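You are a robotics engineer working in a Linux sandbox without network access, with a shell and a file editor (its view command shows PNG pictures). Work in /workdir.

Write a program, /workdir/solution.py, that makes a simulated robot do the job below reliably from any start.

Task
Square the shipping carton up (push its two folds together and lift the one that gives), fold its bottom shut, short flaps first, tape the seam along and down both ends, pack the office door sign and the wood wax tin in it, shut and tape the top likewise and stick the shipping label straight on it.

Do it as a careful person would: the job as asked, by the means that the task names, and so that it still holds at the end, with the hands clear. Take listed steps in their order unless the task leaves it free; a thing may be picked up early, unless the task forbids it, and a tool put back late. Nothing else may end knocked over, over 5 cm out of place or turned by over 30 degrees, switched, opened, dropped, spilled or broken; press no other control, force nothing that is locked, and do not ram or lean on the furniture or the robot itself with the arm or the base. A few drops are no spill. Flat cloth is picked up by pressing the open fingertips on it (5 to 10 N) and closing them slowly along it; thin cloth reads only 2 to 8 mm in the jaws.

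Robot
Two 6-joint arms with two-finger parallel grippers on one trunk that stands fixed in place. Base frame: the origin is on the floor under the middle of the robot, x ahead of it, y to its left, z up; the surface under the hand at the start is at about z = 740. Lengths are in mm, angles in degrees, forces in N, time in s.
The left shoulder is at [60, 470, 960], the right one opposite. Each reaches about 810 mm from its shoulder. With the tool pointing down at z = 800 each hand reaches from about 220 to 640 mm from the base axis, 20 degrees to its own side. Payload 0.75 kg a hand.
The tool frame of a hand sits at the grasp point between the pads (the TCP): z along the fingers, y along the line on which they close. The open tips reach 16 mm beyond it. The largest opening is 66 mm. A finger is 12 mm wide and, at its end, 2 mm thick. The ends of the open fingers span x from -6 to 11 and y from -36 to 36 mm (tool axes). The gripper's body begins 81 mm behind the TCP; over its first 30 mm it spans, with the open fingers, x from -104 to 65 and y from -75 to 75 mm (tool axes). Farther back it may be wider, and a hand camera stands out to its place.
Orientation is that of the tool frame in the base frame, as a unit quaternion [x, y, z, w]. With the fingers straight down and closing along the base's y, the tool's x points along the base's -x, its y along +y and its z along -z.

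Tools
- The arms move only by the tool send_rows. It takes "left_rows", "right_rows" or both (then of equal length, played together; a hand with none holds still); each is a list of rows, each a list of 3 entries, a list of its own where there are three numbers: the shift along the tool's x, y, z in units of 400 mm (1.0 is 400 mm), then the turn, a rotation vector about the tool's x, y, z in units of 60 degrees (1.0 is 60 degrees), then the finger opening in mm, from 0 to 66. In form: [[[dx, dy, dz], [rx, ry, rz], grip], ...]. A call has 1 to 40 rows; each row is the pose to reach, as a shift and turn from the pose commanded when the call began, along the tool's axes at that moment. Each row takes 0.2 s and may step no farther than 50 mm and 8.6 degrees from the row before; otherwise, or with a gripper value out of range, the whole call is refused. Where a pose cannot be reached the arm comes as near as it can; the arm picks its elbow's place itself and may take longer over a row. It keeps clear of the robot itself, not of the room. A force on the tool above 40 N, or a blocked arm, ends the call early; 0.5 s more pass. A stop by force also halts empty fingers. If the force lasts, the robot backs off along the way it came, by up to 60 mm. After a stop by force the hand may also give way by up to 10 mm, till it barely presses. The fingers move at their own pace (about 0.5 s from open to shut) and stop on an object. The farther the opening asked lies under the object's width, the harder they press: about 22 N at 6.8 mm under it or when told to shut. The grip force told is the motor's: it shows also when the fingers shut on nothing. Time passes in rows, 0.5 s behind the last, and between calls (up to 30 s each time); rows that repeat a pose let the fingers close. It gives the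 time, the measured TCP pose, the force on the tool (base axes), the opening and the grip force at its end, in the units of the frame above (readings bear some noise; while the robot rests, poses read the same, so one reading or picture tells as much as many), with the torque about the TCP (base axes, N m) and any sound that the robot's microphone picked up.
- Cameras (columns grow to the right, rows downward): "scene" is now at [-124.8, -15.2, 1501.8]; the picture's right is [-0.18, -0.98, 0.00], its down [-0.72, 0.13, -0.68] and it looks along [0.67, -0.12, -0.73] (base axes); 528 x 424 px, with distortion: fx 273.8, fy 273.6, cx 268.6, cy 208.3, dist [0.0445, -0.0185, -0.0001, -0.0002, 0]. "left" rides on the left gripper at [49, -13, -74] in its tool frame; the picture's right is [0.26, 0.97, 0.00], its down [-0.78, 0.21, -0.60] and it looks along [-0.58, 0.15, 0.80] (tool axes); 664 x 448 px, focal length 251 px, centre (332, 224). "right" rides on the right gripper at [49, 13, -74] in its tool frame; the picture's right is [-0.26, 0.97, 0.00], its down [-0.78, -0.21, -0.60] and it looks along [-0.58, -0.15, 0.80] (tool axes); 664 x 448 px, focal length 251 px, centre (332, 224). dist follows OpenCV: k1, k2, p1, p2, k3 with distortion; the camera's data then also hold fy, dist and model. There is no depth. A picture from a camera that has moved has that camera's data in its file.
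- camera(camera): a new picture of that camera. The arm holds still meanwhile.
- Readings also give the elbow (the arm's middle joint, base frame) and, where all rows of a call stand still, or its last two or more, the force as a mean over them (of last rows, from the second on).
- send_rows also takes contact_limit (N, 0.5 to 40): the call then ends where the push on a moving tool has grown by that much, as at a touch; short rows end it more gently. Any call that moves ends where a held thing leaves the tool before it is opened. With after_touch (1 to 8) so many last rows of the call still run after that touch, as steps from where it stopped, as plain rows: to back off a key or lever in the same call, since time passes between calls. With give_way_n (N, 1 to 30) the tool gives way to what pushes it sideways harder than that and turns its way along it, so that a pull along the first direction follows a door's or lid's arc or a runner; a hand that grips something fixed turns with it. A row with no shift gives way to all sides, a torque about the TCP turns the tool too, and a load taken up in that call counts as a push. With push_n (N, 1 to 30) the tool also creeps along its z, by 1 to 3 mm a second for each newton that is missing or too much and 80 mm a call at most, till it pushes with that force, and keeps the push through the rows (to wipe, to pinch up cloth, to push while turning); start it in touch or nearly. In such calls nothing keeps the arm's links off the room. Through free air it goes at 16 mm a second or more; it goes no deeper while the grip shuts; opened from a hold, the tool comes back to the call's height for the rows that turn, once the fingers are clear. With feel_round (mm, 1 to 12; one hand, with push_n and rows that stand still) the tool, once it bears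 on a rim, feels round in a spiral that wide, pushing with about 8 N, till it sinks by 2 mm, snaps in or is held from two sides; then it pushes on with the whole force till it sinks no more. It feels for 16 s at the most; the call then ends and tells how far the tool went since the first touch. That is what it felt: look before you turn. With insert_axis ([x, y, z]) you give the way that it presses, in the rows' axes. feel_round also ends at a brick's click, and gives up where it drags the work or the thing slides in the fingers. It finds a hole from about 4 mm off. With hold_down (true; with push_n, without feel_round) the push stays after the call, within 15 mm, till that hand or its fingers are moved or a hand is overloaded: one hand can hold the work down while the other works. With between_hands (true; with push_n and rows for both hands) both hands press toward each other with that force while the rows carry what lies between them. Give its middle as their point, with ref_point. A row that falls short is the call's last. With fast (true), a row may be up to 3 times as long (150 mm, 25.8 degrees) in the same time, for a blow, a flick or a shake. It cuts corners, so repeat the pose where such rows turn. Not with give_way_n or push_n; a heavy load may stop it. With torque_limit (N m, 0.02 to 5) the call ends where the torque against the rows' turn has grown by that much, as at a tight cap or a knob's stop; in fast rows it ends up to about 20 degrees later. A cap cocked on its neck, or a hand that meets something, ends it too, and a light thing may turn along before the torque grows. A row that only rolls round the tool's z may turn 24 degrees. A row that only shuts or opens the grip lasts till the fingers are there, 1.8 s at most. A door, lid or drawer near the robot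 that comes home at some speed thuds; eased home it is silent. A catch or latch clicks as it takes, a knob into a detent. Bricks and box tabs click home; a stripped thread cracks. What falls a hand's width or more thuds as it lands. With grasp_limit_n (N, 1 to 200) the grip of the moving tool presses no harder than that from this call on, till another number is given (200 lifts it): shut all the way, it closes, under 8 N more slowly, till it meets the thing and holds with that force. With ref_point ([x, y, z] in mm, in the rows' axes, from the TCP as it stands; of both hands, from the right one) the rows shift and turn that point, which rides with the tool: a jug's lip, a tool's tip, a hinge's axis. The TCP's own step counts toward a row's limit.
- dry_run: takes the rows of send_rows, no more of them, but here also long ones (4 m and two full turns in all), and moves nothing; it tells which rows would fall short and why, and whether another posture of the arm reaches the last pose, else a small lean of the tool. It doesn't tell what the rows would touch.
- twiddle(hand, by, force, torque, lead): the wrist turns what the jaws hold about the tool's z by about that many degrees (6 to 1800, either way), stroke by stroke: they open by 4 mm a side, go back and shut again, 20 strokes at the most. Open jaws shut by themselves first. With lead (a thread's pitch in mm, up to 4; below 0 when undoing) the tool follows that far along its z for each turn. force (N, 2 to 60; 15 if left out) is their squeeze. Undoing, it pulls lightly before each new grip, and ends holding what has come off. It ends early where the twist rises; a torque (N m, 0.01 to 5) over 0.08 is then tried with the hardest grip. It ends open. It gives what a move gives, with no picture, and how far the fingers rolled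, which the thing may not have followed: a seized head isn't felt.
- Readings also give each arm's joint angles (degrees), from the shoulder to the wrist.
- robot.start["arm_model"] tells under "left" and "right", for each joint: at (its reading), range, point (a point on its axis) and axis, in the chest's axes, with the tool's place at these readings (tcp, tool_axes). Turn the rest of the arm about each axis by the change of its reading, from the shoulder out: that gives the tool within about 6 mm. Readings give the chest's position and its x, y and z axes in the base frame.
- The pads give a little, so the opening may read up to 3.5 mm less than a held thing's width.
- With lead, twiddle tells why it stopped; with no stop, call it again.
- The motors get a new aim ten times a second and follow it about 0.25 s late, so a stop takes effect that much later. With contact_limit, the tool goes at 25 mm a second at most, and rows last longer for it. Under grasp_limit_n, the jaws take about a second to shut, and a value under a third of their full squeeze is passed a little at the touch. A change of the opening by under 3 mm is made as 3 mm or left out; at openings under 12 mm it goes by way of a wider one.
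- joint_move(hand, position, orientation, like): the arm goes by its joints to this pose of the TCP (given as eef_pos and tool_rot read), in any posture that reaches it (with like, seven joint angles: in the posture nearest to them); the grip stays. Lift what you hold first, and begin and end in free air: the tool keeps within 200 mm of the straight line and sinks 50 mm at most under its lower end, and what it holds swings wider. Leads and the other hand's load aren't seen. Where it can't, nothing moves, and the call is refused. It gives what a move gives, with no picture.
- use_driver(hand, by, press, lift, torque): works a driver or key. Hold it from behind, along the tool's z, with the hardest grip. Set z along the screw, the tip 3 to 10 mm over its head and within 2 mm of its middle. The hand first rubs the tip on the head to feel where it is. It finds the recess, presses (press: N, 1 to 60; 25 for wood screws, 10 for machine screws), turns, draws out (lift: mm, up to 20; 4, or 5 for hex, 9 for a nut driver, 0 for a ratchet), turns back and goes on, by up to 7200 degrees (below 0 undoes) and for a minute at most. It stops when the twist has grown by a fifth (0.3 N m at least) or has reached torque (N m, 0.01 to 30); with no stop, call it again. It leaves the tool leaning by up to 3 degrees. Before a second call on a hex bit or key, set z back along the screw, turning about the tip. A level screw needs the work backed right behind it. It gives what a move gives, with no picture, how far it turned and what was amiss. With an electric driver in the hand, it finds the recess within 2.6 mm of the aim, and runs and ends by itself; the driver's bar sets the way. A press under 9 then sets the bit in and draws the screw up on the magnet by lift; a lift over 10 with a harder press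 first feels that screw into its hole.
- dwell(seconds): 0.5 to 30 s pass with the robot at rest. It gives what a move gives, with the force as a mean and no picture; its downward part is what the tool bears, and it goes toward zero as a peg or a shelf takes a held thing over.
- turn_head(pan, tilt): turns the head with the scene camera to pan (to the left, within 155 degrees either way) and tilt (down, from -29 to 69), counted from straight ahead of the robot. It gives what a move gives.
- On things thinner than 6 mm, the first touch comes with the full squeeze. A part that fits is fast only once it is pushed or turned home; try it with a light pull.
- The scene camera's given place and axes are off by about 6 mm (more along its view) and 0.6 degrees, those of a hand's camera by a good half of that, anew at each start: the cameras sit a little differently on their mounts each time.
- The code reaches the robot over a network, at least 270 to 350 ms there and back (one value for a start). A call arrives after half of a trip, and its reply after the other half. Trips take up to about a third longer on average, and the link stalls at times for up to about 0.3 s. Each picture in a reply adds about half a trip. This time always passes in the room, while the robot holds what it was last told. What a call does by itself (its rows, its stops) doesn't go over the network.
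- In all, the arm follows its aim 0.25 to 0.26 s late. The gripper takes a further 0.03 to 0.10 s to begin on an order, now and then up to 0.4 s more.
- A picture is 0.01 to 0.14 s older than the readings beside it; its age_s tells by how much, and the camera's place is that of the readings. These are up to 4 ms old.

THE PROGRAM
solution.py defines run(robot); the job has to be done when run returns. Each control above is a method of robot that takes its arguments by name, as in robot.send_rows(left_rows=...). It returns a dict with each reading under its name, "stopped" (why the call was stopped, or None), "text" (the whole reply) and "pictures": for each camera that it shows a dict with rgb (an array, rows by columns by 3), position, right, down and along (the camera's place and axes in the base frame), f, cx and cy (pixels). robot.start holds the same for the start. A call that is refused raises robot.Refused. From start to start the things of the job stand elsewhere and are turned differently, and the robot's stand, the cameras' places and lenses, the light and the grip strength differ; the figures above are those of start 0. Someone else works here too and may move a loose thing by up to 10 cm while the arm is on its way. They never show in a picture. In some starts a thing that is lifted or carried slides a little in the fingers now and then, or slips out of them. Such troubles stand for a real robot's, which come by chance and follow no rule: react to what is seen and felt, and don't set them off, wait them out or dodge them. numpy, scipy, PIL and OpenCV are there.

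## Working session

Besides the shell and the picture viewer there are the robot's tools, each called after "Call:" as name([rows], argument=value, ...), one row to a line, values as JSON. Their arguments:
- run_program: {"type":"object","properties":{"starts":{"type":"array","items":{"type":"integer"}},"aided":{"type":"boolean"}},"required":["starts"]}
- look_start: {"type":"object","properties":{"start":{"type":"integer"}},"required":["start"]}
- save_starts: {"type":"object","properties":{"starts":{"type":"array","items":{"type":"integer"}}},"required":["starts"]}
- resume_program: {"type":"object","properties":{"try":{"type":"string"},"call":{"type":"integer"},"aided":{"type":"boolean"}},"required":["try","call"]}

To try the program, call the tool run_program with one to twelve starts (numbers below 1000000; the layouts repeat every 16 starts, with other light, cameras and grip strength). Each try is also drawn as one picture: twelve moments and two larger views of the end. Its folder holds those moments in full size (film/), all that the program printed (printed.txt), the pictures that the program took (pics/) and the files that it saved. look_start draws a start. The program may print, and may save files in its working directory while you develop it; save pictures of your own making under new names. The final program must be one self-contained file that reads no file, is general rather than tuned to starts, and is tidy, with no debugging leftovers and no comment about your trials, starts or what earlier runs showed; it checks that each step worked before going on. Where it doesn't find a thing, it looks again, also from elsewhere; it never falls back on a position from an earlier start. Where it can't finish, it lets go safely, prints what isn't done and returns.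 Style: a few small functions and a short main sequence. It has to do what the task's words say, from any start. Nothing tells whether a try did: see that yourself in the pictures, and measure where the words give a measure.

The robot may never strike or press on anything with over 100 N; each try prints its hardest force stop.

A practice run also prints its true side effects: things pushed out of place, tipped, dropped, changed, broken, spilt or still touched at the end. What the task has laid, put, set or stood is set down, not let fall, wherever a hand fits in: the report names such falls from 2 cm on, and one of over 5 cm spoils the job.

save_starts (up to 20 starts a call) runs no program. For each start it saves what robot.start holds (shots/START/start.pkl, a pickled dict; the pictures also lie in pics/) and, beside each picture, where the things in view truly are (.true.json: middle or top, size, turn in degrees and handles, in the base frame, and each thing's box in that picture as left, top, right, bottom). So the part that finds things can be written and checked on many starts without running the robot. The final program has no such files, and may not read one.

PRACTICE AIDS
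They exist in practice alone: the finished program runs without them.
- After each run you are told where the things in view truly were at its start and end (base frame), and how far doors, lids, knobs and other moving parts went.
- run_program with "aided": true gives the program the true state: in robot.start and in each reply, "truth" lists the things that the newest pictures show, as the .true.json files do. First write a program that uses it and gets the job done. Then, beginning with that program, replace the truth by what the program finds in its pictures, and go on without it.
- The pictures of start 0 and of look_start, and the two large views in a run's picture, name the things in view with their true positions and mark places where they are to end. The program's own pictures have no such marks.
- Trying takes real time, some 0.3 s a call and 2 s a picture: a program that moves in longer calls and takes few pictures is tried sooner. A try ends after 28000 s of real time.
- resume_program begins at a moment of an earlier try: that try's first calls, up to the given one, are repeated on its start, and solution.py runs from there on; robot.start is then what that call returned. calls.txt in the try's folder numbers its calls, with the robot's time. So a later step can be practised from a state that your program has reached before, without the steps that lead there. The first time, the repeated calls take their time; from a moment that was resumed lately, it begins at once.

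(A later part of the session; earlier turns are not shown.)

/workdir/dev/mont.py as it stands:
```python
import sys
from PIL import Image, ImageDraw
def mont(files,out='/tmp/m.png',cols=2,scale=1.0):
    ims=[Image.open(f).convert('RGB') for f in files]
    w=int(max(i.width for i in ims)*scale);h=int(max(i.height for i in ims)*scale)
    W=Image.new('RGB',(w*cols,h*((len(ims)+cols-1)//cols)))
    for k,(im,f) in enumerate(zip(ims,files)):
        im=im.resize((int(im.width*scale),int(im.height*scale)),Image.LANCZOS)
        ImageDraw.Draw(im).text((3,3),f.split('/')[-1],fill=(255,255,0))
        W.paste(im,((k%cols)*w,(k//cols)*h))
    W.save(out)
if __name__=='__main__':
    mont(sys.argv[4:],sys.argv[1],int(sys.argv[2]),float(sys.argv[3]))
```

Call:
run_program(starts=[60,61,62,63,64,65,66,67,68,69,70,71], aided=false)

```text
start 60: the program ran to its end; ended at 849 s after 353 calls; force stops 0; side effects: none; picture: runs/093_start60/film.png
truly, at the start (base frame, mm): shipping carton middle [420.0, -105.0, 742.0], turned -90.0 degrees; office door sign middle [384.0, 41.0, 752.0], turned 176.0 degrees; shipping carton inside top [375.0, -105.0, 818.0], turned -90.0 degrees; wood wax tin middle [342.0, 157.0, 753.0], turned -52.0 degrees; shipping label middle [520.0, 160.0, 815.0], turned -90.0 degrees; shipping carton front bottom flap middle [331.0, -105.0, 742.0], turned to 0.0 degrees (shut 90.0, open 0.0); shipping carton left wall middle [420.0, -70.0, 748.0], turned to 2.0 degrees (shut 90.0, open 0.0); shipping carton left bottom flap middle [335.0, -70.0, 748.0], turned to 0.0 degrees (shut 90.0, open 0.0); shipping carton back wall middle [420.0, -255.0, 751.0], turned to 178.0 degrees (shut 90.0, open 0.0); shipping carton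 back bottom flap middle [331.0, -255.0, 751.0], turned to 0.0 degrees (shut 90.0, open 0.0); shipping carton front top flap middle [509.0, -105.0, 742.0], turned to 0.0 degrees (shut 90.0, open 0.0); shipping carton left top flap middle [505.0, -70.0, 748.0], turned to 0.0 degrees (shut 90.0, open 0.0); shipping carton back top flap middle [509.0, -255.0, 751.0], turned to 0.0 degrees (shut 90.0, open 0.0); label feeder middle [546.0, 160.0, 777.0], turned -90.0 degrees; leaflet middle [779.0, -180.0, 873.0], turned -90.0 degrees; red tape gun middle [439.0, -516.0, 769.0], turned 10.0 degrees
truly, at the end (base frame, mm): shipping carton middle [369.0, -54.0, 866.0], turned 141.0 degrees; office door sign middle [461.0, 325.0, 752.0], turned 179.0 degrees; wood wax tin middle [300.0, 326.0, 753.0], turned -5.0 degrees; shipping label middle [520.0, 160.0, 815.0], turned -90.0 degrees; shipping carton back bottom flap middle [287.0, -145.0, 940.0], turned to 53.2 degrees (shut 90.0, open 0.0); shipping carton back wall middle [267.0, -169.0, 866.0], turned to 92.5 degrees (shut 90.0, open 0.0); shipping carton left bottom flap middle [376.0, -157.0, 914.0], turned to 88.8 degrees (shut 90.0, open 0.0); shipping carton left wall middle [405.0, -182.0, 866.0], turned to 87.5 degrees (shut 90.0, open 0.0); shipping carton back top flap middle [268.0, -168.0, 778.0], turned to 1.3 degrees (shut 90.0, open 0.0)
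truly, parts that move: shipping carton front bottom flap turns from 90 (shut) to 0 (open) degrees: 0 at the start, -34.7 to 90.3 on the way, 53.3 at the end; shipping carton left wall turns from 90 (shut) to 0 (open) degrees: 2 at the start, 2 to 135 on the way, 87.5 at the end; shipping carton left bottom flap turns from 90 (shut) to 0 (open) degrees: 0 at the start, 0 to 145.4 on the way, 88.8 at the end; shipping carton back wall turns from 90 (shut) to 0 (open) degrees: 178 at the start, 45 to 178 on the way, 92.5 at the end; shipping carton back bottom flap turns from 90 (shut) to 0 (open) degrees: 0 at the start, -28.1 to 90.3 on the way, 53.2 at the end; shipping carton front top flap turns from 90 (shut) to 0 (open) degrees: 0 at the start, -0.5 to 1.5 on the way, 0.6 at the end; shipping carton left top flap turns from 90 (shut) to 0 (open) degrees: 0 at the start, 0 to 0 on the way, 0 at the end; shipping carton back top flap turns from 90 (shut) to 0 (open) degrees: 0 at the start, -0.5 to 2.5 on the way, 1.3 at the end
Trouble: stopped in row 10 (right hand): the held thing left the tool; the commanded pose is now the measured one
Trouble: stopped in row 27 (right hand): the held thing left the tool; the commanded pose is now the measured one
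Trouble: the tape gun was missed
Trouble: the tape gun does not stay in sight
Not done: shut and tape the bottom, put the tape gun back, turn the carton over, spread its long top flaps, pack the door sign, pack the wax tin, fold the first short top flap, fold the second short top flap, shut and tape the top, put the tape gun back again, stick the label on

start 61: the program ran to its end; ended at 1591 s after 662 calls; force stops 0; side effects: none; picture: runs/093_start61/film.png
truly, at the start (base frame, mm): shipping carton middle [469.0, -147.0, 742.0], turned -75.0 degrees; office door sign middle [474.0, 88.0, 752.0], turned 19.0 degrees; shipping carton inside top [426.0, -158.0, 818.0], turned -75.0 degrees; wood wax tin middle [444.0, 184.0, 753.0], turned 113.0 degrees; shipping label middle [640.0, 133.0, 815.0], turned -108.0 degrees; shipping carton back bottom flap middle [421.0, -315.0, 751.0], turned to 0.0 degrees (shut 90.0, open 0.0); shipping carton back wall middle [507.0, -292.0, 751.0], turned to 178.0 degrees (shut 90.0, open 0.0); shipping carton front bottom flap middle [383.0, -170.0, 742.0], turned to 0.0 degrees (shut 90.0, open 0.0); shipping carton left bottom flap middle [378.0, -135.0, 748.0], turned to 0.0 degrees (shut 90.0, open 0.0); shipping carton left wall middle [460.0, -113.0, 748.0], turned to 2.0 degrees (shut 90.0, open 0.0); shipping carton back top flap middle [593.0, -270.0, 751.0], turned to 0.0 degrees (shut 90.0, open 0.0); shipping carton left top flap middle [542.0, -92.0, 748.0], turned to 0.0 degrees (shut 90.0, open 0.0); leaflet middle [770.0, -261.0, 873.0], turned -87.0 degrees; label feeder middle [665.0, 125.0, 777.0], turned -108.0 degrees; red tape gun middle [552.0, -608.0, 769.0], turned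 0.0 degrees
truly, at the end (base frame, mm): shipping carton middle [348.0, -218.0, 792.0], turned 128.0 degrees; shipping label middle [430.0, -142.0, 845.0], turned -142.0 degrees; shipping carton front top flap middle [379.0, -194.0, 843.0], turned to 90.2 degrees (shut 90.0, open 0.0); shipping carton left top flap middle [451.0, -227.0, 839.0], turned to 90.6 degrees (shut 90.0, open 0.0); shipping carton left wall middle [476.0, -257.0, 792.0], turned to 87.4 degrees (shut 90.0, open 0.0)
truly, parts that move: shipping carton back bottom flap turns from 90 (shut) to 0 (open) degrees: 0 at the start, -31.7 to 90.4 on the way, 90 at the end; shipping carton back wall turns from 90 (shut) to 0 (open) degrees: 178 at the start, 45 to 178 on the way, 92.6 at the end; shipping carton front bottom flap turns from 90 (shut) to 0 (open) degrees: 0 at the start, -33.7 to 90.3 on the way, 90 at the end; shipping carton left bottom flap turns from 90 (shut) to 0 (open) degrees: 0 at the start, -0.1 to 145.7 on the way, 89.7 at the end; shipping carton left wall turns from 90 (shut) to 0 (open) degrees: 2 at the start, 2 to 135 on the way, 87.4 at the end; shipping carton back top flap turns from 90 (shut) to 0 (open) degrees: 0 at the start, -27 to 90.4 on the way, 90.4 at the end; shipping carton left top flap turns from 90 (shut) to 0 (open) degrees: 0 at the start, 0 to 149.3 on the way, 90.6 at the end; shipping carton front top flap turns from 90 (shut) to 0 (open) degrees: 0 at the start, -40 to 90.4 on the way, 90.2 at the end
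Trouble: stopped in row 7 (right hand): the held thing left the tool; the commanded pose is now the measured one
Trouble: stopped in row 5 (left hand): the held thing left the tool; the commanded pose is now the measured one
Trouble: the wax tin was missed
Done.

start 62: the program ran to its end; ended at 1498 s after 634 calls; force stops 0; side effects: none; picture: runs/093_start62/film.png
truly, at the start (base frame, mm): office door sign middle [349.0, 54.0, 752.0], turned -11.0 degrees; shipping carton inside top [449.0, -225.0, 818.0], turned -103.0 degrees; wood wax tin middle [335.0, -47.0, 753.0], turned 79.0 degrees; shipping label middle [535.0, 46.0, 815.0], turned -117.0 degrees; shipping carton back bottom flap middle [373.0, -361.0, 751.0], turned to 0.0 degrees (shut 90.0, open 0.0); shipping carton front bottom flap middle [406.0, -215.0, 742.0], turned to 0.0 degrees (shut 90.0, open 0.0); shipping carton back wall middle [459.0, -381.0, 751.0], turned to 178.0 degrees (shut 90.0, open 0.0); shipping carton left bottom flap middle [418.0, -182.0, 748.0], turned to 0.0 degrees (shut 90.0, open 0.0); shipping carton left wall middle [501.0, -201.0, 748.0], turned to 2.0 degrees (shut 90.0, open 0.0); shipping carton back top flap middle [546.0, -401.0, 751.0], turned to 0.0 degrees (shut 90.0, open 0.0); shipping carton front top flap middle [579.0, -255.0, 742.0], turned to 0.0 degrees (shut 90.0, open 0.0); shipping carton left top flap middle [583.0, -220.0, 748.0], turned to 0.0 degrees (shut 90.0, open 0.0); label feeder middle [558.0, 35.0, 777.0], turned -117.0 degrees; leaflet middle [739.0, -322.0, 873.0], turned -92.0 degrees; red tape gun middle [456.0, -607.0, 769.0], turned 8.0 degrees
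truly, at the end (base frame, mm): shipping carton middle [277.0, -181.0, 792.0], turned 137.0 degrees; shipping label middle [353.0, -93.0, 845.0], turned -132.0 degrees; shipping carton front top flap middle [304.0, -153.0, 843.0], turned to 90.3 degrees (shut 90.0, open 0.0); red tape gun middle [460.0, -612.0, 769.0], turned 5.0 degrees; shipping carton left top flap middle [381.0, -175.0, 839.0], turned to 90.6 degrees (shut 90.0, open 0.0); shipping carton left wall middle [410.0, -200.0, 792.0], turned to 87.8 degrees (shut 90.0, open 0.0)
truly, parts that move: shipping carton back bottom flap turns from 90 (shut) to 0 (open) degrees: 0 at the start, -32.6 to 90.4 on the way, 90 at the end; shipping carton front bottom flap turns from 90 (shut) to 0 (open) degrees: 0 at the start, -34.1 to 90.3 on the way, 90 at the end; shipping carton back wall turns from 90 (shut) to 0 (open) degrees: 178 at the start, 45 to 178 on the way, 92.2 at the end; shipping carton left bottom flap turns from 90 (shut) to 0 (open) degrees: 0 at the start, 0 to 147.4 on the way, 89.7 at the end; shipping carton left wall turns from 90 (shut) to 0 (open) degrees: 2 at the start, 2 to 135 on the way, 87.8 at the end; shipping carton back top flap turns from 90 (shut) to 0 (open) degrees: 0 at the start, -37.1 to 90.4 on the way, 90.4 at the end; shipping carton front top flap turns from 90 (shut) to 0 (open) degrees: 0 at the start, -34.4 to 90.4 on the way, 90.3 at the end; shipping carton left top flap turns from 90 (shut) to 0 (open) degrees: 0 at the start, 0 to 150.2 on the way, 90.6 at the end
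Done.

start 63: the program ran to its end; ended at 1414 s after 580 calls; force stops 0; side effects: none; picture: runs/093_start63/film.png
truly, at the start (base frame, mm): shipping carton middle [342.0, -142.0, 742.0], turned -80.0 degrees; office door sign middle [339.0, 62.0, 752.0], turned -7.0 degrees; shipping carton inside top [298.0, -150.0, 818.0], turned -80.0 degrees; wood wax tin middle [290.0, 171.0, 753.0], turned -168.0 degrees; shipping label middle [505.0, 130.0, 815.0], turned -102.0 degrees; label feeder middle [531.0, 125.0, 777.0], turned -102.0 degrees; shipping carton left bottom flap middle [253.0, -122.0, 748.0], turned to 0.0 degrees (shut 90.0, open 0.0); shipping carton left wall middle [336.0, -108.0, 748.0], turned to 2.0 degrees (shut 90.0, open 0.0); shipping carton front bottom flap middle [255.0, -158.0, 742.0], turned to 0.0 degrees (shut 90.0, open 0.0); shipping carton left top flap middle [420.0, -93.0, 748.0], turned to 0.0 degrees (shut 90.0, open 0.0); shipping carton back bottom flap middle [281.0, -305.0, 751.0], turned to 0.0 degrees (shut 90.0, open 0.0); shipping carton front top flap middle [430.0, -127.0, 742.0], turned to 0.0 degrees (shut 90.0, open 0.0); shipping carton back wall middle [368.0, -290.0, 751.0], turned to 178.0 degrees (shut 90.0, open 0.0); shipping carton back top flap middle [456.0, -275.0, 751.0], turned to 0.0 degrees (shut 90.0, open 0.0)
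truly, at the end (base frame, mm): shipping carton middle [294.0, -176.0, 792.0], turned 141.0 degrees; shipping label middle [359.0, -87.0, 845.0], turned -129.0 degrees; red tape gun middle [381.0, -598.0, 769.0], turned 21.0 degrees; shipping carton front top flap middle [318.0, -146.0, 843.0], turned to 90.5 degrees (shut 90.0, open 0.0); shipping carton left top flap middle [399.0, -162.0, 837.0], turned to 93.8 degrees (shut 90.0, open 0.0)
truly, parts that move: shipping carton left bottom flap turns from 90 (shut) to 0 (open) degrees: 0 at the start, -0.4 to 143.7 on the way, 89.7 at the end; shipping carton left wall turns from 90 (shut) to 0 (open) degrees: 2 at the start, 2 to 135 on the way, 89.7 at the end; shipping carton front bottom flap turns from 90 (shut) to 0 (open) degrees: 0 at the start, -33.8 to 90.3 on the way, 90 at the end; shipping carton left top flap turns from 90 (shut) to 0 (open) degrees: 0 at the start, 0 to 152.1 on the way, 93.8 at the end; shipping carton back bottom flap turns from 90 (shut) to 0 (open) degrees: 0 at the start, -32 to 90.3 on the way, 90 at the end; shipping carton front top flap turns from 90 (shut) to 0 (open) degrees: 0 at the start, -31.6 to 90.7 on the way, 90.5 at the end; shipping carton back wall turns from 90 (shut) to 0 (open) degrees: 178 at the start, 45 to 178 on the way, 90.3 at the end; shipping carton back top flap turns from 90 (shut) to 0 (open) degrees: 0 at the start, -33.5 to 90.7 on the way, 90.6 at the end
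Done.

start 64: the program ran to its end; ended at 1772 s after 721 calls; force stops 0; side effects: none; picture: runs/093_start64/film.png
truly, at the start (base frame, mm): office door sign middle [359.0, 60.0, 752.0], turned -93.0 degrees; shipping carton inside top [462.0, -139.0, 818.0], turned -120.0 degrees; wood wax tin middle [353.0, 209.0, 753.0], turned -148.0 degrees; shipping label middle [562.0, 62.0, 815.0], turned -76.0 degrees; shipping carton back bottom flap middle [349.0, -246.0, 751.0], turned to 0.0 degrees (shut 90.0, open 0.0); shipping carton right bottom flap middle [334.0, -279.0, 744.0], turned to -0.0 degrees (shut 90.0, open 0.0); shipping carton back wall middle [425.0, -291.0, 751.0], turned to 178.0 degrees (shut 90.0, open 0.0); shipping carton front bottom flap middle [424.0, -117.0, 742.0], turned to 0.0 degrees (shut 90.0, open 0.0); shipping carton left bottom flap middle [445.0, -88.0, 748.0], turned to 0.0 degrees (shut 90.0, open 0.0); shipping carton left wall middle [519.0, -131.0, 748.0], turned to 2.0 degrees (shut 90.0, open 0.0); shipping carton back top flap middle [502.0, -336.0, 751.0], turned to 0.0 degrees (shut 90.0, open 0.0); shipping carton front top flap middle [578.0, -206.0, 742.0], turned to 0.0 degrees (shut 90.0, open 0.0); shipping carton left top flap middle [592.0, -174.0, 748.0], turned to 0.0 degrees (shut 90.0, open 0.0); red tape gun middle [443.0, -514.0, 769.0], turned 5.0 degrees; label feeder middle [587.0, 68.0, 777.0], turned -76.0 degrees; leaflet middle [779.0, -286.0, 873.0], turned -99.0 degrees
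truly, at the end (base frame, mm): shipping carton middle [316.0, -240.0, 793.0], turned 149.0 degrees; shipping label middle [353.0, -149.0, 845.0], turned -122.0 degrees; shipping carton front top flap middle [336.0, -207.0, 843.0], turned to 90.4 degrees (shut 90.0, open 0.0); red tape gun middle [444.0, -515.0, 769.0], turned 6.0 degrees; shipping carton left top flap middle [418.0, -212.0, 838.0], turned to 92.2 degrees (shut 90.0, open 0.0); shipping carton right top flap middle [292.0, -136.0, 837.0], turned to 94.0 degrees (shut 90.0, open 0.0); shipping carton left wall middle [451.0, -231.0, 792.0], turned to 89.4 degrees (shut 90.0, open 0.0); shipping carton back top flap middle [374.0, -140.0, 843.0], turned to 90.5 degrees (shut 90.0, open 0.0)
truly, parts that move: shipping carton back bottom flap turns from 90 (shut) to 0 (open) degrees: 0 at the start, -29.2 to 90.4 on the way, 90 at the end; shipping carton right bottom flap turns from 90 (shut) to 0 (open) degrees: -0 at the start, -4 to 142.6 on the way, 89.7 at the end; shipping carton back wall turns from 90 (shut) to 0 (open) degrees: 178 at the start, 45 to 178 on the way, 90.6 at the end; shipping carton front bottom flap turns from 90 (shut) to 0 (open) degrees: 0 at the start, -34.3 to 90.3 on the way, 90 at the end; shipping carton left bottom flap turns from 90 (shut) to 0 (open) degrees: 0 at the start, 0 to 139 on the way, 89.7 at the end; shipping carton left wall turns from 90 (shut) to 0 (open) degrees: 2 at the start, 2 to 135 on the way, 89.4 at the end; shipping carton back top flap turns from 90 (shut) to 0 (open) degrees: 0 at the start, -37.1 to 90.6 on the way, 90.5 at the end; shipping carton front top flap turns from 90 (shut) to 0 (open) degrees: 0 at the start, -36 to 90.6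 on the way, 90.4 at the end
Trouble: the tape does not cover the seam
Trouble: the carton has been moved
Done.

start 65: the program ran to its end; ended at 1381 s after 580 calls; force stops 0; side effects: none; picture: runs/093_start65/film.png
truly, at the start (base frame, mm): shipping carton middle [395.0, -139.0, 742.0], turned -87.0 degrees; office door sign middle [424.0, 276.0, 752.0], turned 91.0 degrees; shipping carton inside top [350.0, -141.0, 818.0], turned -87.0 degrees; wood wax tin middle [318.0, 128.0, 753.0], turned -137.0 degrees; shipping label middle [603.0, 140.0, 815.0], turned -100.0 degrees; shipping carton left bottom flap middle [308.0, -108.0, 748.0], turned to 0.0 degrees (shut 90.0, open 0.0); shipping carton front bottom flap middle [306.0, -143.0, 742.0], turned to 0.0 degrees (shut 90.0, open 0.0); shipping carton left wall middle [393.0, -104.0, 748.0], turned to 2.0 degrees (shut 90.0, open 0.0); shipping carton left top flap middle [478.0, -100.0, 748.0], turned to 0.0 degrees (shut 90.0, open 0.0); shipping carton back bottom flap middle [313.0, -293.0, 751.0], turned to 0.0 degrees (shut 90.0, open 0.0); shipping carton front top flap middle [483.0, -134.0, 742.0], turned to 0.0 degrees (shut 90.0, open 0.0); shipping carton back wall middle [402.0, -289.0, 751.0], turned to 178.0 degrees (shut 90.0, open 0.0); label feeder middle [629.0, 136.0, 777.0], turned -100.0 degrees; shipping carton back top flap middle [491.0, -284.0, 751.0], turned to 0.0 degrees (shut 90.0, open 0.0)
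truly, at the end (base frame, mm): shipping carton middle [285.0, -178.0, 792.0], turned 138.0 degrees; shipping label middle [354.0, -96.0, 845.0], turned -133.0 degrees; red tape gun middle [461.0, -478.0, 769.0], turned 18.0 degrees; shipping carton front top flap middle [311.0, -150.0, 843.0], turned to 90.4 degrees (shut 90.0, open 0.0); shipping carton left top flap middle [391.0, -170.0, 837.0], turned to 92.6 degrees (shut 90.0, open 0.0); shipping carton left wall middle [420.0, -195.0, 792.0], turned to 89.5 degrees (shut 90.0, open 0.0)
truly, parts that move: shipping carton left bottom flap turns from 90 (shut) to 0 (open) degrees: 0 at the start, -0.5 to 143.3 on the way, 89.7 at the end; shipping carton front bottom flap turns from 90 (shut) to 0 (open) degrees: 0 at the start, -34.2 to 90.3 on the way, 90 at the end; shipping carton left wall turns from 90 (shut) to 0 (open) degrees: 2 at the start, 2 to 135 on the way, 89.5 at the end; shipping carton left top flap turns from 90 (shut) to 0 (open) degrees: 0 at the start, 0 to 153.2 on the way, 92.6 at the end; shipping carton back bottom flap turns from 90 (shut) to 0 (open) degrees: 0 at the start, -30.2 to 90.4 on the way, 90 at the end; shipping carton front top flap turns from 90 (shut) to 0 (open) degrees: 0 at the start, -34.8 to 90.6 on the way, 90.4 at the end; shipping carton back wall turns from 90 (shut) to 0 (open) degrees: 178 at the start, 45 to 178 on the way, 90.5 at the end; shipping carton back top flap turns from 90 (shut) to 0 (open) degrees: 0 at the start, -36.3 to 90.5 on the way, 90.5 at the end
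Done.

start 66: the program ran to its end; ended at 1456 s after 592 calls; force stops 0; side effects: none; picture: runs/093_start66/film.png
truly, at the start (base frame, mm): shipping carton middle [355.0, -152.0, 742.0], turned -75.0 degrees; office door sign middle [345.0, 70.0, 752.0], turned -141.0 degrees; shipping carton inside top [312.0, -164.0, 818.0], turned -75.0 degrees; wood wax tin middle [294.0, 224.0, 753.0], turned -170.0 degrees; shipping label middle [480.0, 108.0, 815.0], turned -103.0 degrees; shipping carton left wall middle [345.0, -118.0, 748.0], turned to 2.0 degrees (shut 90.0, open 0.0); shipping carton left top flap middle [427.0, -96.0, 748.0], turned to 0.0 degrees (shut 90.0, open 0.0); shipping carton front top flap middle [440.0, -129.0, 742.0], turned to 0.0 degrees (shut 90.0, open 0.0); label feeder middle [506.0, 102.0, 777.0], turned -103.0 degrees; shipping carton left bottom flap middle [263.0, -140.0, 748.0], turned to 0.0 degrees (shut 90.0, open 0.0); shipping carton front bottom flap middle [269.0, -175.0, 742.0], turned to 0.0 degrees (shut 90.0, open 0.0); shipping carton back wall middle [394.0, -297.0, 751.0], turned to 178.0 degrees (shut 90.0, open 0.0); shipping carton back top flap middle [479.0, -273.0, 751.0], turned to 0.0 degrees (shut 90.0, open 0.0); shipping carton back bottom flap middle [308.0, -320.0, 751.0], turned to 0.0 degrees (shut 90.0, open 0.0); leaflet middle [715.0, -195.0, 873.0], turned -96.0 degrees
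truly, at the end (base frame, mm): shipping carton middle [284.0, -180.0, 792.0], turned 143.0 degrees; shipping label middle [348.0, -83.0, 845.0], turned -126.0 degrees; red tape gun middle [453.0, -568.0, 769.0], turned 7.0 degrees; shipping carton front top flap middle [307.0, -149.0, 843.0], turned to 90.4 degrees (shut 90.0, open 0.0); shipping carton left top flap middle [388.0, -163.0, 837.0], turned to 92.9 degrees (shut 90.0, open 0.0); shipping carton left wall middle [419.0, -185.0, 792.0], turned to 89.3 degrees (shut 90.0, open 0.0)
truly, parts that move: shipping carton left wall turns from 90 (shut) to 0 (open) degrees: 2 at the start, 2 to 135 on the way, 89.3 at the end; shipping carton left top flap turns from 90 (shut) to 0 (open) degrees: 0 at the start, 0 to 152.4 on the way, 92.9 at the end; shipping carton front top flap turns from 90 (shut) to 0 (open) degrees: 0 at the start, -32.9 to 90.6 on the way, 90.4 at the end; shipping carton left bottom flap turns from 90 (shut) to 0 (open) degrees: 0 at the start, -0.9 to 146.6 on the way, 89.7 at the end; shipping carton front bottom flap turns from 90 (shut) to 0 (open) degrees: 0 at the start, -33.1 to 90.4 on the way, 90 at the end; shipping carton back wall turns from 90 (shut) to 0 (open) degrees: 178 at the start, 45 to 178 on the way, 90.7 at the end; shipping carton back top flap turns from 90 (shut) to 0 (open) degrees: 0 at the start, -34.9 to 90.6 on the way, 90.6 at the end; shipping carton back bottom flap turns from 90 (shut) to 0 (open) degrees: 0 at the start, -33.5 to 90.4 on the way, 90 at the end
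Done.

start 67: the program ran to its end; ended at 1449 s after 583 calls; force stops 0; side effects: none; picture: runs/093_start67/film.png
truly, at the start (base frame, mm): shipping carton middle [494.0, -209.0, 742.0], turned -81.0 degrees; office door sign middle [368.0, 7.0, 752.0], turned 87.0 degrees; shipping carton inside top [450.0, -217.0, 818.0], turned -81.0 degrees; wood wax tin middle [475.0, -26.0, 753.0], turned -56.0 degrees; shipping label middle [505.0, 170.0, 815.0], turned -102.0 degrees; shipping carton left bottom flap middle [404.0, -189.0, 748.0], turned to 0.0 degrees (shut 90.0, open 0.0); shipping carton front bottom flap middle [406.0, -224.0, 742.0], turned to 0.0 degrees (shut 90.0, open 0.0); shipping carton left wall middle [488.0, -175.0, 748.0], turned to 2.0 degrees (shut 90.0, open 0.0); label feeder middle [530.0, 164.0, 777.0], turned -102.0 degrees; shipping carton back bottom flap middle [430.0, -372.0, 751.0], turned to 0.0 degrees (shut 90.0, open 0.0); shipping carton back wall middle [518.0, -357.0, 751.0], turned to 178.0 degrees (shut 90.0, open 0.0); shipping carton left top flap middle [572.0, -161.0, 748.0], turned to 0.0 degrees (shut 90.0, open 0.0); shipping carton front top flap middle [581.0, -195.0, 742.0], turned to 0.0 degrees (shut 90.0, open 0.0); shipping carton back top flap middle [606.0, -343.0, 751.0], turned to 0.0 degrees (shut 90.0, open 0.0); red tape gun middle [492.0, -563.0, 769.0], turned 14.0 degrees; leaflet middle [817.0, -153.0, 873.0], turned -89.0 degrees
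truly, at the end (base frame, mm): shipping carton middle [295.0, -190.0, 792.0], turned 138.0 degrees; shipping label middle [359.0, -104.0, 845.0], turned -133.0 degrees; shipping carton front top flap middle [320.0, -161.0, 843.0], turned to 90.3 degrees (shut 90.0, open 0.0); shipping carton left top flap middle [399.0, -182.0, 839.0], turned to 90.9 degrees (shut 90.0, open 0.0); red tape gun middle [496.0, -567.0, 769.0], turned 17.0 degrees; shipping carton left wall middle [428.0, -206.0, 792.0], turned to 88.8 degrees (shut 90.0, open 0.0)
truly, parts that move: shipping carton left bottom flap turns from 90 (shut) to 0 (open) degrees: 0 at the start, -1 to 150.5 on the way, 89.7 at the end; shipping carton front bottom flap turns from 90 (shut) to 0 (open) degrees: 0 at the start, -33.1 to 90.3 on the way, 90 at the end; shipping carton left wall turns from 90 (shut) to 0 (open) degrees: 2 at the start, 2 to 135 on the way, 88.8 at the end; shipping carton back bottom flap turns from 90 (shut) to 0 (open) degrees: 0 at the start, -34.7 to 90.4 on the way, 90 at the end; shipping carton back wall turns from 90 (shut) to 0 (open) degrees: 178 at the start, 45 to 178 on the way, 91.2 at the end; shipping carton left top flap turns from 90 (shut) to 0 (open) degrees: 0 at the start, 0 to 149.8 on the way, 90.9 at the end; shipping carton front top flap turns from 90 (shut) to 0 (open) degrees: 0 at the start, -36.9 to 90.5 on the way, 90.3 at the end; shipping carton back top flap turns from 90 (shut) to 0 (open) degrees: 0 at the start, -36.6 to 90.4 on the way, 90.4 at the end
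Done.

start 68: the program ran to its end; ended at 1430 s after 588 calls; force stops 0; side effects: none; picture: runs/093_start68/film.png
truly, at the start (base frame, mm): shipping carton middle [396.0, -149.0, 742.0], turned -86.0 degrees; office door sign middle [396.0, 79.0, 752.0], turned -92.0 degrees; shipping carton inside top [351.0, -152.0, 818.0], turned -86.0 degrees; wood wax tin middle [425.0, 206.0, 753.0], turned -109.0 degrees; shipping label middle [539.0, 96.0, 815.0], turned -106.0 degrees; shipping carton left wall middle [394.0, -114.0, 748.0], turned to 2.0 degrees (shut 90.0, open 0.0); shipping carton front bottom flap middle [307.0, -155.0, 742.0], turned to 0.0 degrees (shut 90.0, open 0.0); shipping carton left bottom flap middle [309.0, -119.0, 748.0], turned to 0.0 degrees (shut 90.0, open 0.0); shipping carton back wall middle [406.0, -298.0, 751.0], turned to 178.0 degrees (shut 90.0, open 0.0); shipping carton back bottom flap middle [317.0, -304.0, 751.0], turned to 0.0 degrees (shut 90.0, open 0.0); shipping carton left top flap middle [478.0, -108.0, 748.0], turned to 0.0 degrees (shut 90.0, open 0.0); shipping carton front top flap middle [485.0, -143.0, 742.0], turned to 0.0 degrees (shut 90.0, open 0.0); shipping carton back top flap middle [494.0, -293.0, 751.0], turned to 0.0 degrees (shut 90.0, open 0.0); label feeder middle [564.0, 88.0, 777.0], turned -106.0 degrees; red tape gun middle [495.0, -493.0, 769.0], turned 17.0 degrees; leaflet middle [785.0, -166.0, 873.0], turned -87.0 degrees
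truly, at the end (base frame, mm): shipping carton middle [289.0, -171.0, 792.0], turned 143.0 degrees; shipping label middle [356.0, -81.0, 845.0], turned -127.0 degrees; red tape gun middle [498.0, -493.0, 769.0], turned 19.0 degrees; shipping carton front top flap middle [312.0, -141.0, 843.0], turned to 90.3 degrees (shut 90.0, open 0.0); shipping carton left top flap middle [393.0, -155.0, 838.0], turned to 92.2 degrees (shut 90.0, open 0.0)
truly, parts that move: shipping carton left wall turns from 90 (shut) to 0 (open) degrees: 2 at the start, 2 to 135 on the way, 89.3 at the end; shipping carton front bottom flap turns from 90 (shut) to 0 (open) degrees: 0 at the start, -34.6 to 90.3 on the way, 90 at the end; shipping carton left bottom flap turns from 90 (shut) to 0 (open) degrees: 0 at the start, -1.3 to 147.4 on the way, 89.7 at the end; shipping carton back wall turns from 90 (shut) to 0 (open) degrees: 178 at the start, 45 to 178 on the way, 90.8 at the end; shipping carton back bottom flap turns from 90 (shut) to 0 (open) degrees: 0 at the start, -25.8 to 90.4 on the way, 90 at the end; shipping carton left top flap turns from 90 (shut) to 0 (open) degrees: 0 at the start, 0 to 152.3 on the way, 92.2 at the end; shipping carton front top flap turns from 90 (shut) to 0 (open) degrees: 0 at the start, -31.7 to 90.5 on the way, 90.3 at the end; shipping carton back top flap turns from 90 (shut) to 0 (open) degrees: 0 at the start, -33 to 90.5 on the way, 90.5 at the end
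Trouble: a pose is out of reach
Done.

start 69: the program ran to its end; ended at 1453 s after 590 calls; force stops 0; side effects: none; picture: runs/093_start69/film.png
truly, at the start (base frame, mm): office door sign middle [423.0, 37.0, 752.0], turned -43.0 degrees; shipping carton inside top [455.0, -180.0, 818.0], turned -79.0 degrees; wood wax tin middle [500.0, 220.0, 753.0], turned 106.0 degrees; shipping label middle [585.0, 96.0, 815.0], turned -97.0 degrees; shipping carton left bottom flap middle [409.0, -153.0, 748.0], turned to 0.0 degrees (shut 90.0, open 0.0); shipping carton front bottom flap middle [411.0, -189.0, 742.0], turned to 0.0 degrees (shut 90.0, open 0.0); shipping carton left wall middle [492.0, -137.0, 748.0], turned to 2.0 degrees (shut 90.0, open 0.0); shipping carton back bottom flap middle [440.0, -336.0, 751.0], turned to 0.0 degrees (shut 90.0, open 0.0); shipping carton back wall middle [527.0, -319.0, 751.0], turned to 178.0 degrees (shut 90.0, open 0.0); shipping carton left top flap middle [575.0, -121.0, 748.0], turned to 0.0 degrees (shut 90.0, open 0.0); shipping carton front top flap middle [586.0, -155.0, 742.0], turned to 0.0 degrees (shut 90.0, open 0.0); shipping carton back top flap middle [614.0, -302.0, 751.0], turned to 0.0 degrees (shut 90.0, open 0.0); label feeder middle [611.0, 93.0, 777.0], turned -97.0 degrees
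truly, at the end (base frame, mm): shipping carton middle [298.0, -184.0, 792.0], turned 139.0 degrees; shipping label middle [363.0, -96.0, 846.0], turned -130.0 degrees; shipping carton front top flap middle [323.0, -155.0, 843.0], turned to 90.3 degrees (shut 90.0, open 0.0); red tape gun middle [479.0, -612.0, 769.0], turned 2.0 degrees; shipping carton left top flap middle [403.0, -174.0, 838.0], turned to 92.1 degrees (shut 90.0, open 0.0); shipping carton left wall middle [432.0, -199.0, 792.0], turned to 89.1 degrees (shut 90.0, open 0.0)
truly, parts that move: shipping carton left bottom flap turns from 90 (shut) to 0 (open) degrees: 0 at the start, 0 to 145.5 on the way, 89.7 at the end; shipping carton front bottom flap turns from 90 (shut) to 0 (open) degrees: 0 at the start, -34.8 to 90.4 on the way, 90 at the end; shipping carton left wall turns from 90 (shut) to 0 (open) degrees: 2 at the start, 2 to 135 on the way, 89.1 at the end; shipping carton back bottom flap turns from 90 (shut) to 0 (open) degrees: 0 at the start, -29.4 to 90.4 on the way, 90 at the end; shipping carton back wall turns from 90 (shut) to 0 (open) degrees: 178 at the start, 45 to 178 on the way, 90.9 at the end; shipping carton left top flap turns from 90 (shut) to 0 (open) degrees: 0 at the start, 0 to 152.3 on the way, 92.1 at the end; shipping carton front top flap turns from 90 (shut) to 0 (open) degrees: 0 at the start, -35.9 to 90.5 on the way, 90.3 at the end; shipping carton back top flap turns from 90 (shut) to 0 (open) degrees: 0 at the start, -36.3 to 90.5 on the way, 90.4 at the end
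Done.

start 70: the program ran to its end; ended at 1460 s after 589 calls; force stops 0; side effects: none; picture: runs/093_start70/film.png
truly, at the start (base frame, mm): office door sign middle [460.0, -29.0, 752.0], turned -26.0 degrees; shipping carton inside top [504.0, -234.0, 818.0], turned -108.0 degrees; wood wax tin middle [385.0, 156.0, 753.0], turned 91.0 degrees; shipping label middle [550.0, 151.0, 815.0], turned -115.0 degrees; shipping carton back bottom flap middle [416.0, -363.0, 751.0], turned to 0.0 degrees (shut 90.0, open 0.0); shipping carton front bottom flap middle [462.0, -221.0, 742.0], turned to 0.0 degrees (shut 90.0, open 0.0); shipping carton left bottom flap middle [476.0, -188.0, 748.0], turned to 0.0 degrees (shut 90.0, open 0.0); shipping carton back wall middle [500.0, -391.0, 751.0], turned to 178.0 degrees (shut 90.0, open 0.0); shipping carton left wall middle [557.0, -215.0, 748.0], turned to 2.0 degrees (shut 90.0, open 0.0); shipping carton back top flap middle [585.0, -418.0, 751.0], turned to 0.0 degrees (shut 90.0, open 0.0); label feeder middle [574.0, 140.0, 777.0], turned -115.0 degrees; shipping carton front top flap middle [631.0, -275.0, 742.0], turned to 0.0 degrees (shut 90.0, open 0.0); shipping carton left top flap middle [638.0, -241.0, 748.0], turned to 0.0 degrees (shut 90.0, open 0.0); red tape gun middle [535.0, -640.0, 769.0], turned 24.0 degrees
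truly, at the end (base frame, mm): shipping carton middle [349.0, -216.0, 792.0], turned 130.0 degrees; shipping label middle [430.0, -140.0, 845.0], turned -139.0 degrees; shipping carton front top flap middle [378.0, -191.0, 843.0], turned to 90.2 degrees (shut 90.0, open 0.0); shipping carton left top flap middle [452.0, -220.0, 838.0], turned to 91.7 degrees (shut 90.0, open 0.0); shipping carton left wall middle [478.0, -248.0, 792.0], turned to 87.4 degrees (shut 90.0, open 0.0)
truly, parts that move: shipping carton back bottom flap turns from 90 (shut) to 0 (open) degrees: 0 at the start, -32 to 90.3 on the way, 90 at the end; shipping carton front bottom flap turns from 90 (shut) to 0 (open) degrees: 0 at the start, -35.4 to 90.3 on the way, 90 at the end; shipping carton left bottom flap turns from 90 (shut) to 0 (open) degrees: 0 at the start, -0.6 to 151.7 on the way, 89.7 at the end; shipping carton back wall turns from 90 (shut) to 0 (open) degrees: 178 at the start, 45 to 178 on the way, 92.6 at the end; shipping carton left wall turns from 90 (shut) to 0 (open) degrees: 2 at the start, 2 to 135 on the way, 87.4 at the end; shipping carton back top flap turns from 90 (shut) to 0 (open) degrees: 0 at the start, -20.8 to 90.4 on the way, 90.4 at the end; shipping carton front top flap turns from 90 (shut) to 0 (open) degrees: 0 at the start, -33.1 to 90.4 on the way, 90.2 at the end; shipping carton left top flap turns from 90 (shut) to 0 (open) degrees: 0 at the start, 0 to 152.2 on the way, 91.7 at the end
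Done.

start 71: the program ran to its end; ended at 1055 s after 440 calls; force stops 0; side effects: none; picture: runs/093_start71/film.png
truly, at the start (base frame, mm): office door sign middle [330.0, 81.0, 752.0], turned 8.0 degrees; shipping carton inside top [343.0, -164.0, 818.0], turned -87.0 degrees; wood wax tin middle [567.0, 235.0, 753.0], turned -64.0 degrees; shipping label middle [535.0, 91.0, 815.0], turned -84.0 degrees; shipping carton left wall middle [386.0, -127.0, 748.0], turned to 2.0 degrees (shut 90.0, open 0.0); shipping carton left bottom flap middle [301.0, -131.0, 748.0], turned to 0.0 degrees (shut 90.0, open 0.0); shipping carton front bottom flap middle [299.0, -166.0, 742.0], turned to 0.0 degrees (shut 90.0, open 0.0); shipping carton left top flap middle [471.0, -123.0, 748.0], turned to 0.0 degrees (shut 90.0, open 0.0); shipping carton front top flap middle [476.0, -158.0, 742.0], turned to 0.0 degrees (shut 90.0, open 0.0); shipping carton back wall middle [395.0, -312.0, 751.0], turned to 178.0 degrees (shut 90.0, open 0.0); shipping carton back bottom flap middle [306.0, -316.0, 751.0], turned to 0.0 degrees (shut 90.0, open 0.0); shipping carton back top flap middle [483.0, -308.0, 751.0], turned to 0.0 degrees (shut 90.0, open 0.0); size tag middle [320.0, 940.0, 791.0], turned -84.0 degrees; folded green t-shirt middle [352.0, 935.0, 771.0], turned -89.0 degrees; folded green t-shirt middle [355.0, 939.0, 750.0], turned -91.0 degrees; label feeder middle [561.0, 94.0, 777.0], turned -84.0 degrees
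truly, at the end (base frame, mm): shipping carton middle [240.0, -47.0, 792.0], turned 86.0 degrees; office door sign middle [361.0, -67.0, 759.0], turned -96.0 degrees; shipping label middle [535.0, 91.0, 815.0], turned -84.0 degrees; shipping carton left top flap middle [310.0, -163.0, 877.0], turned to 0.0 degrees (shut 90.0, open 0.0); red tape gun middle [477.0, -527.0, 769.0], turned 23.0 degrees; shipping carton right top flap middle [324.0, 60.0, 877.0], turned to -0.0 degrees (shut 90.0, open 0.0); shipping carton left wall middle [310.0, -163.0, 792.0], turned to 88.9 degrees (shut 90.0, open 0.0)
truly, parts that move: shipping carton left wall turns from 90 (shut) to 0 (open) degrees: 2 at the start, 2 to 135 on the way, 88.9 at the end; shipping carton left bottom flap turns from 90 (shut) to 0 (open) degrees: 0 at the start, -0.2 to 145.8 on the way, 89.9 at the end; shipping carton front bottom flap turns from 90 (shut) to 0 (open) degrees: 0 at the start, -33.8 to 90.3 on the way, 90.2 at the end; shipping carton left top flap turns from 90 (shut) to 0 (open) degrees: 0 at the start, 0 to 0 on the way, 0 at the end; shipping carton front top flap turns from 90 (shut) to 0 (open) degrees: 0 at the start, -32.8 to 2.3 on the way, -15 at the end; shipping carton back wall turns from 90 (shut) to 0 (open) degrees: 178 at the start, 45 to 178 on the way, 91.1 at the end; shipping carton back bottom flap turns from 90 (shut) to 0 (open) degrees: 0 at the start, -27.8 to 90.4 on the way, 90 at the end; shipping carton back top flap turns from 90 (shut) to 0 (open) degrees: 0 at the start, -31.5 to 3.8 on the way, -14 at the end
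Trouble: the wax tin is not in the carton
Trouble: the wax tin is not to be seen
Trouble: the wax tin is not to be seen
Trouble: the wax tin is not to be seen
Not done: pack the wax tin, fold the first short top flap, fold the second short top flap, shut and tape the top, put the tape gun back again, stick the label on
```

```bash
cd /workdir/runs; ls 093_start60/pics | grep png | tail -22 | tr '\n' ' '; echo; ls 093_start71/pics | grep png | tail -42 | tr '\n' ' '; echo;  ls 093_start64/pics | grep png | tail -52 | tr '\n' ' '; cd 093_start60/pics; python3 ../../../dev/mont.py /tmp/m1.png 4 0.7 $(ls *.png | tail -16)
```

```text
296_scene.png 302_scene.png 303_scene.png 306_right.png 327_scene.png 328_scene.png 329_scene.png 333_scene.png 339_scene.png 340_scene.png 343_right.png 357_scene.png 358_scene.png 359_scene.png 363_scene.png 369_scene.png 370_scene.png 373_right.png 375_right.png 377_right.png 379_right.png 381_right.png 
331_scene.png 333_scene.png 341_scene.png 344_scene.png 356_scene.png 357_scene.png 358_scene.png 361_scene.png 368_scene.png 369_scene.png 371_left.png 382_scene.png 390_left.png 392_scene.png 393_scene.png 395_left.png 403_scene.png 411_left.png 417_scene.png 419_left.png 421_scene.png 423_left.png 425_left.png 427_left.png 429_left.png 431_left.png 437_scene.png 439_left.png 441_scene.png 443_left.png 445_left.png 447_left.png 449_left.png 451_left.png 457_scene.png 459_left.png 461_scene.png 463_left.png 465_left.png 467_left.png 469_left.png 471_left.png 
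475_scene.png 478_scene.png 491_scene.png 492_scene.png 493_scene.png 496_scene.png 502_scene.png 503_scene.png 505_left.png 516_scene.png 524_left.png 526_scene.png 527_scene.png 529_left.png 537_scene.png 545_left.png 547_scene.png 550_scene.png 558_scene.png 561_scene.png 574_scene.png 575_scene.png 579_scene.png 593_scene.png 594_scene.png 595_scene.png 596_scene.png 600_scene.png 617_scene.png 618_scene.png 621_scene.png 628_scene.png 632_scene.png 638_scene.png 639_scene.png 642_right.png 653_right.png 654_scene.png 690_right.png 691_scene.png 701_scene.png 702_scene.png 703_scene.png 704_scene.png 705_scene.png 706_scene.png 710_left.png 721_scene.png 728_scene.png 732_scene.png 737_scene.png 758_scene.png 
```

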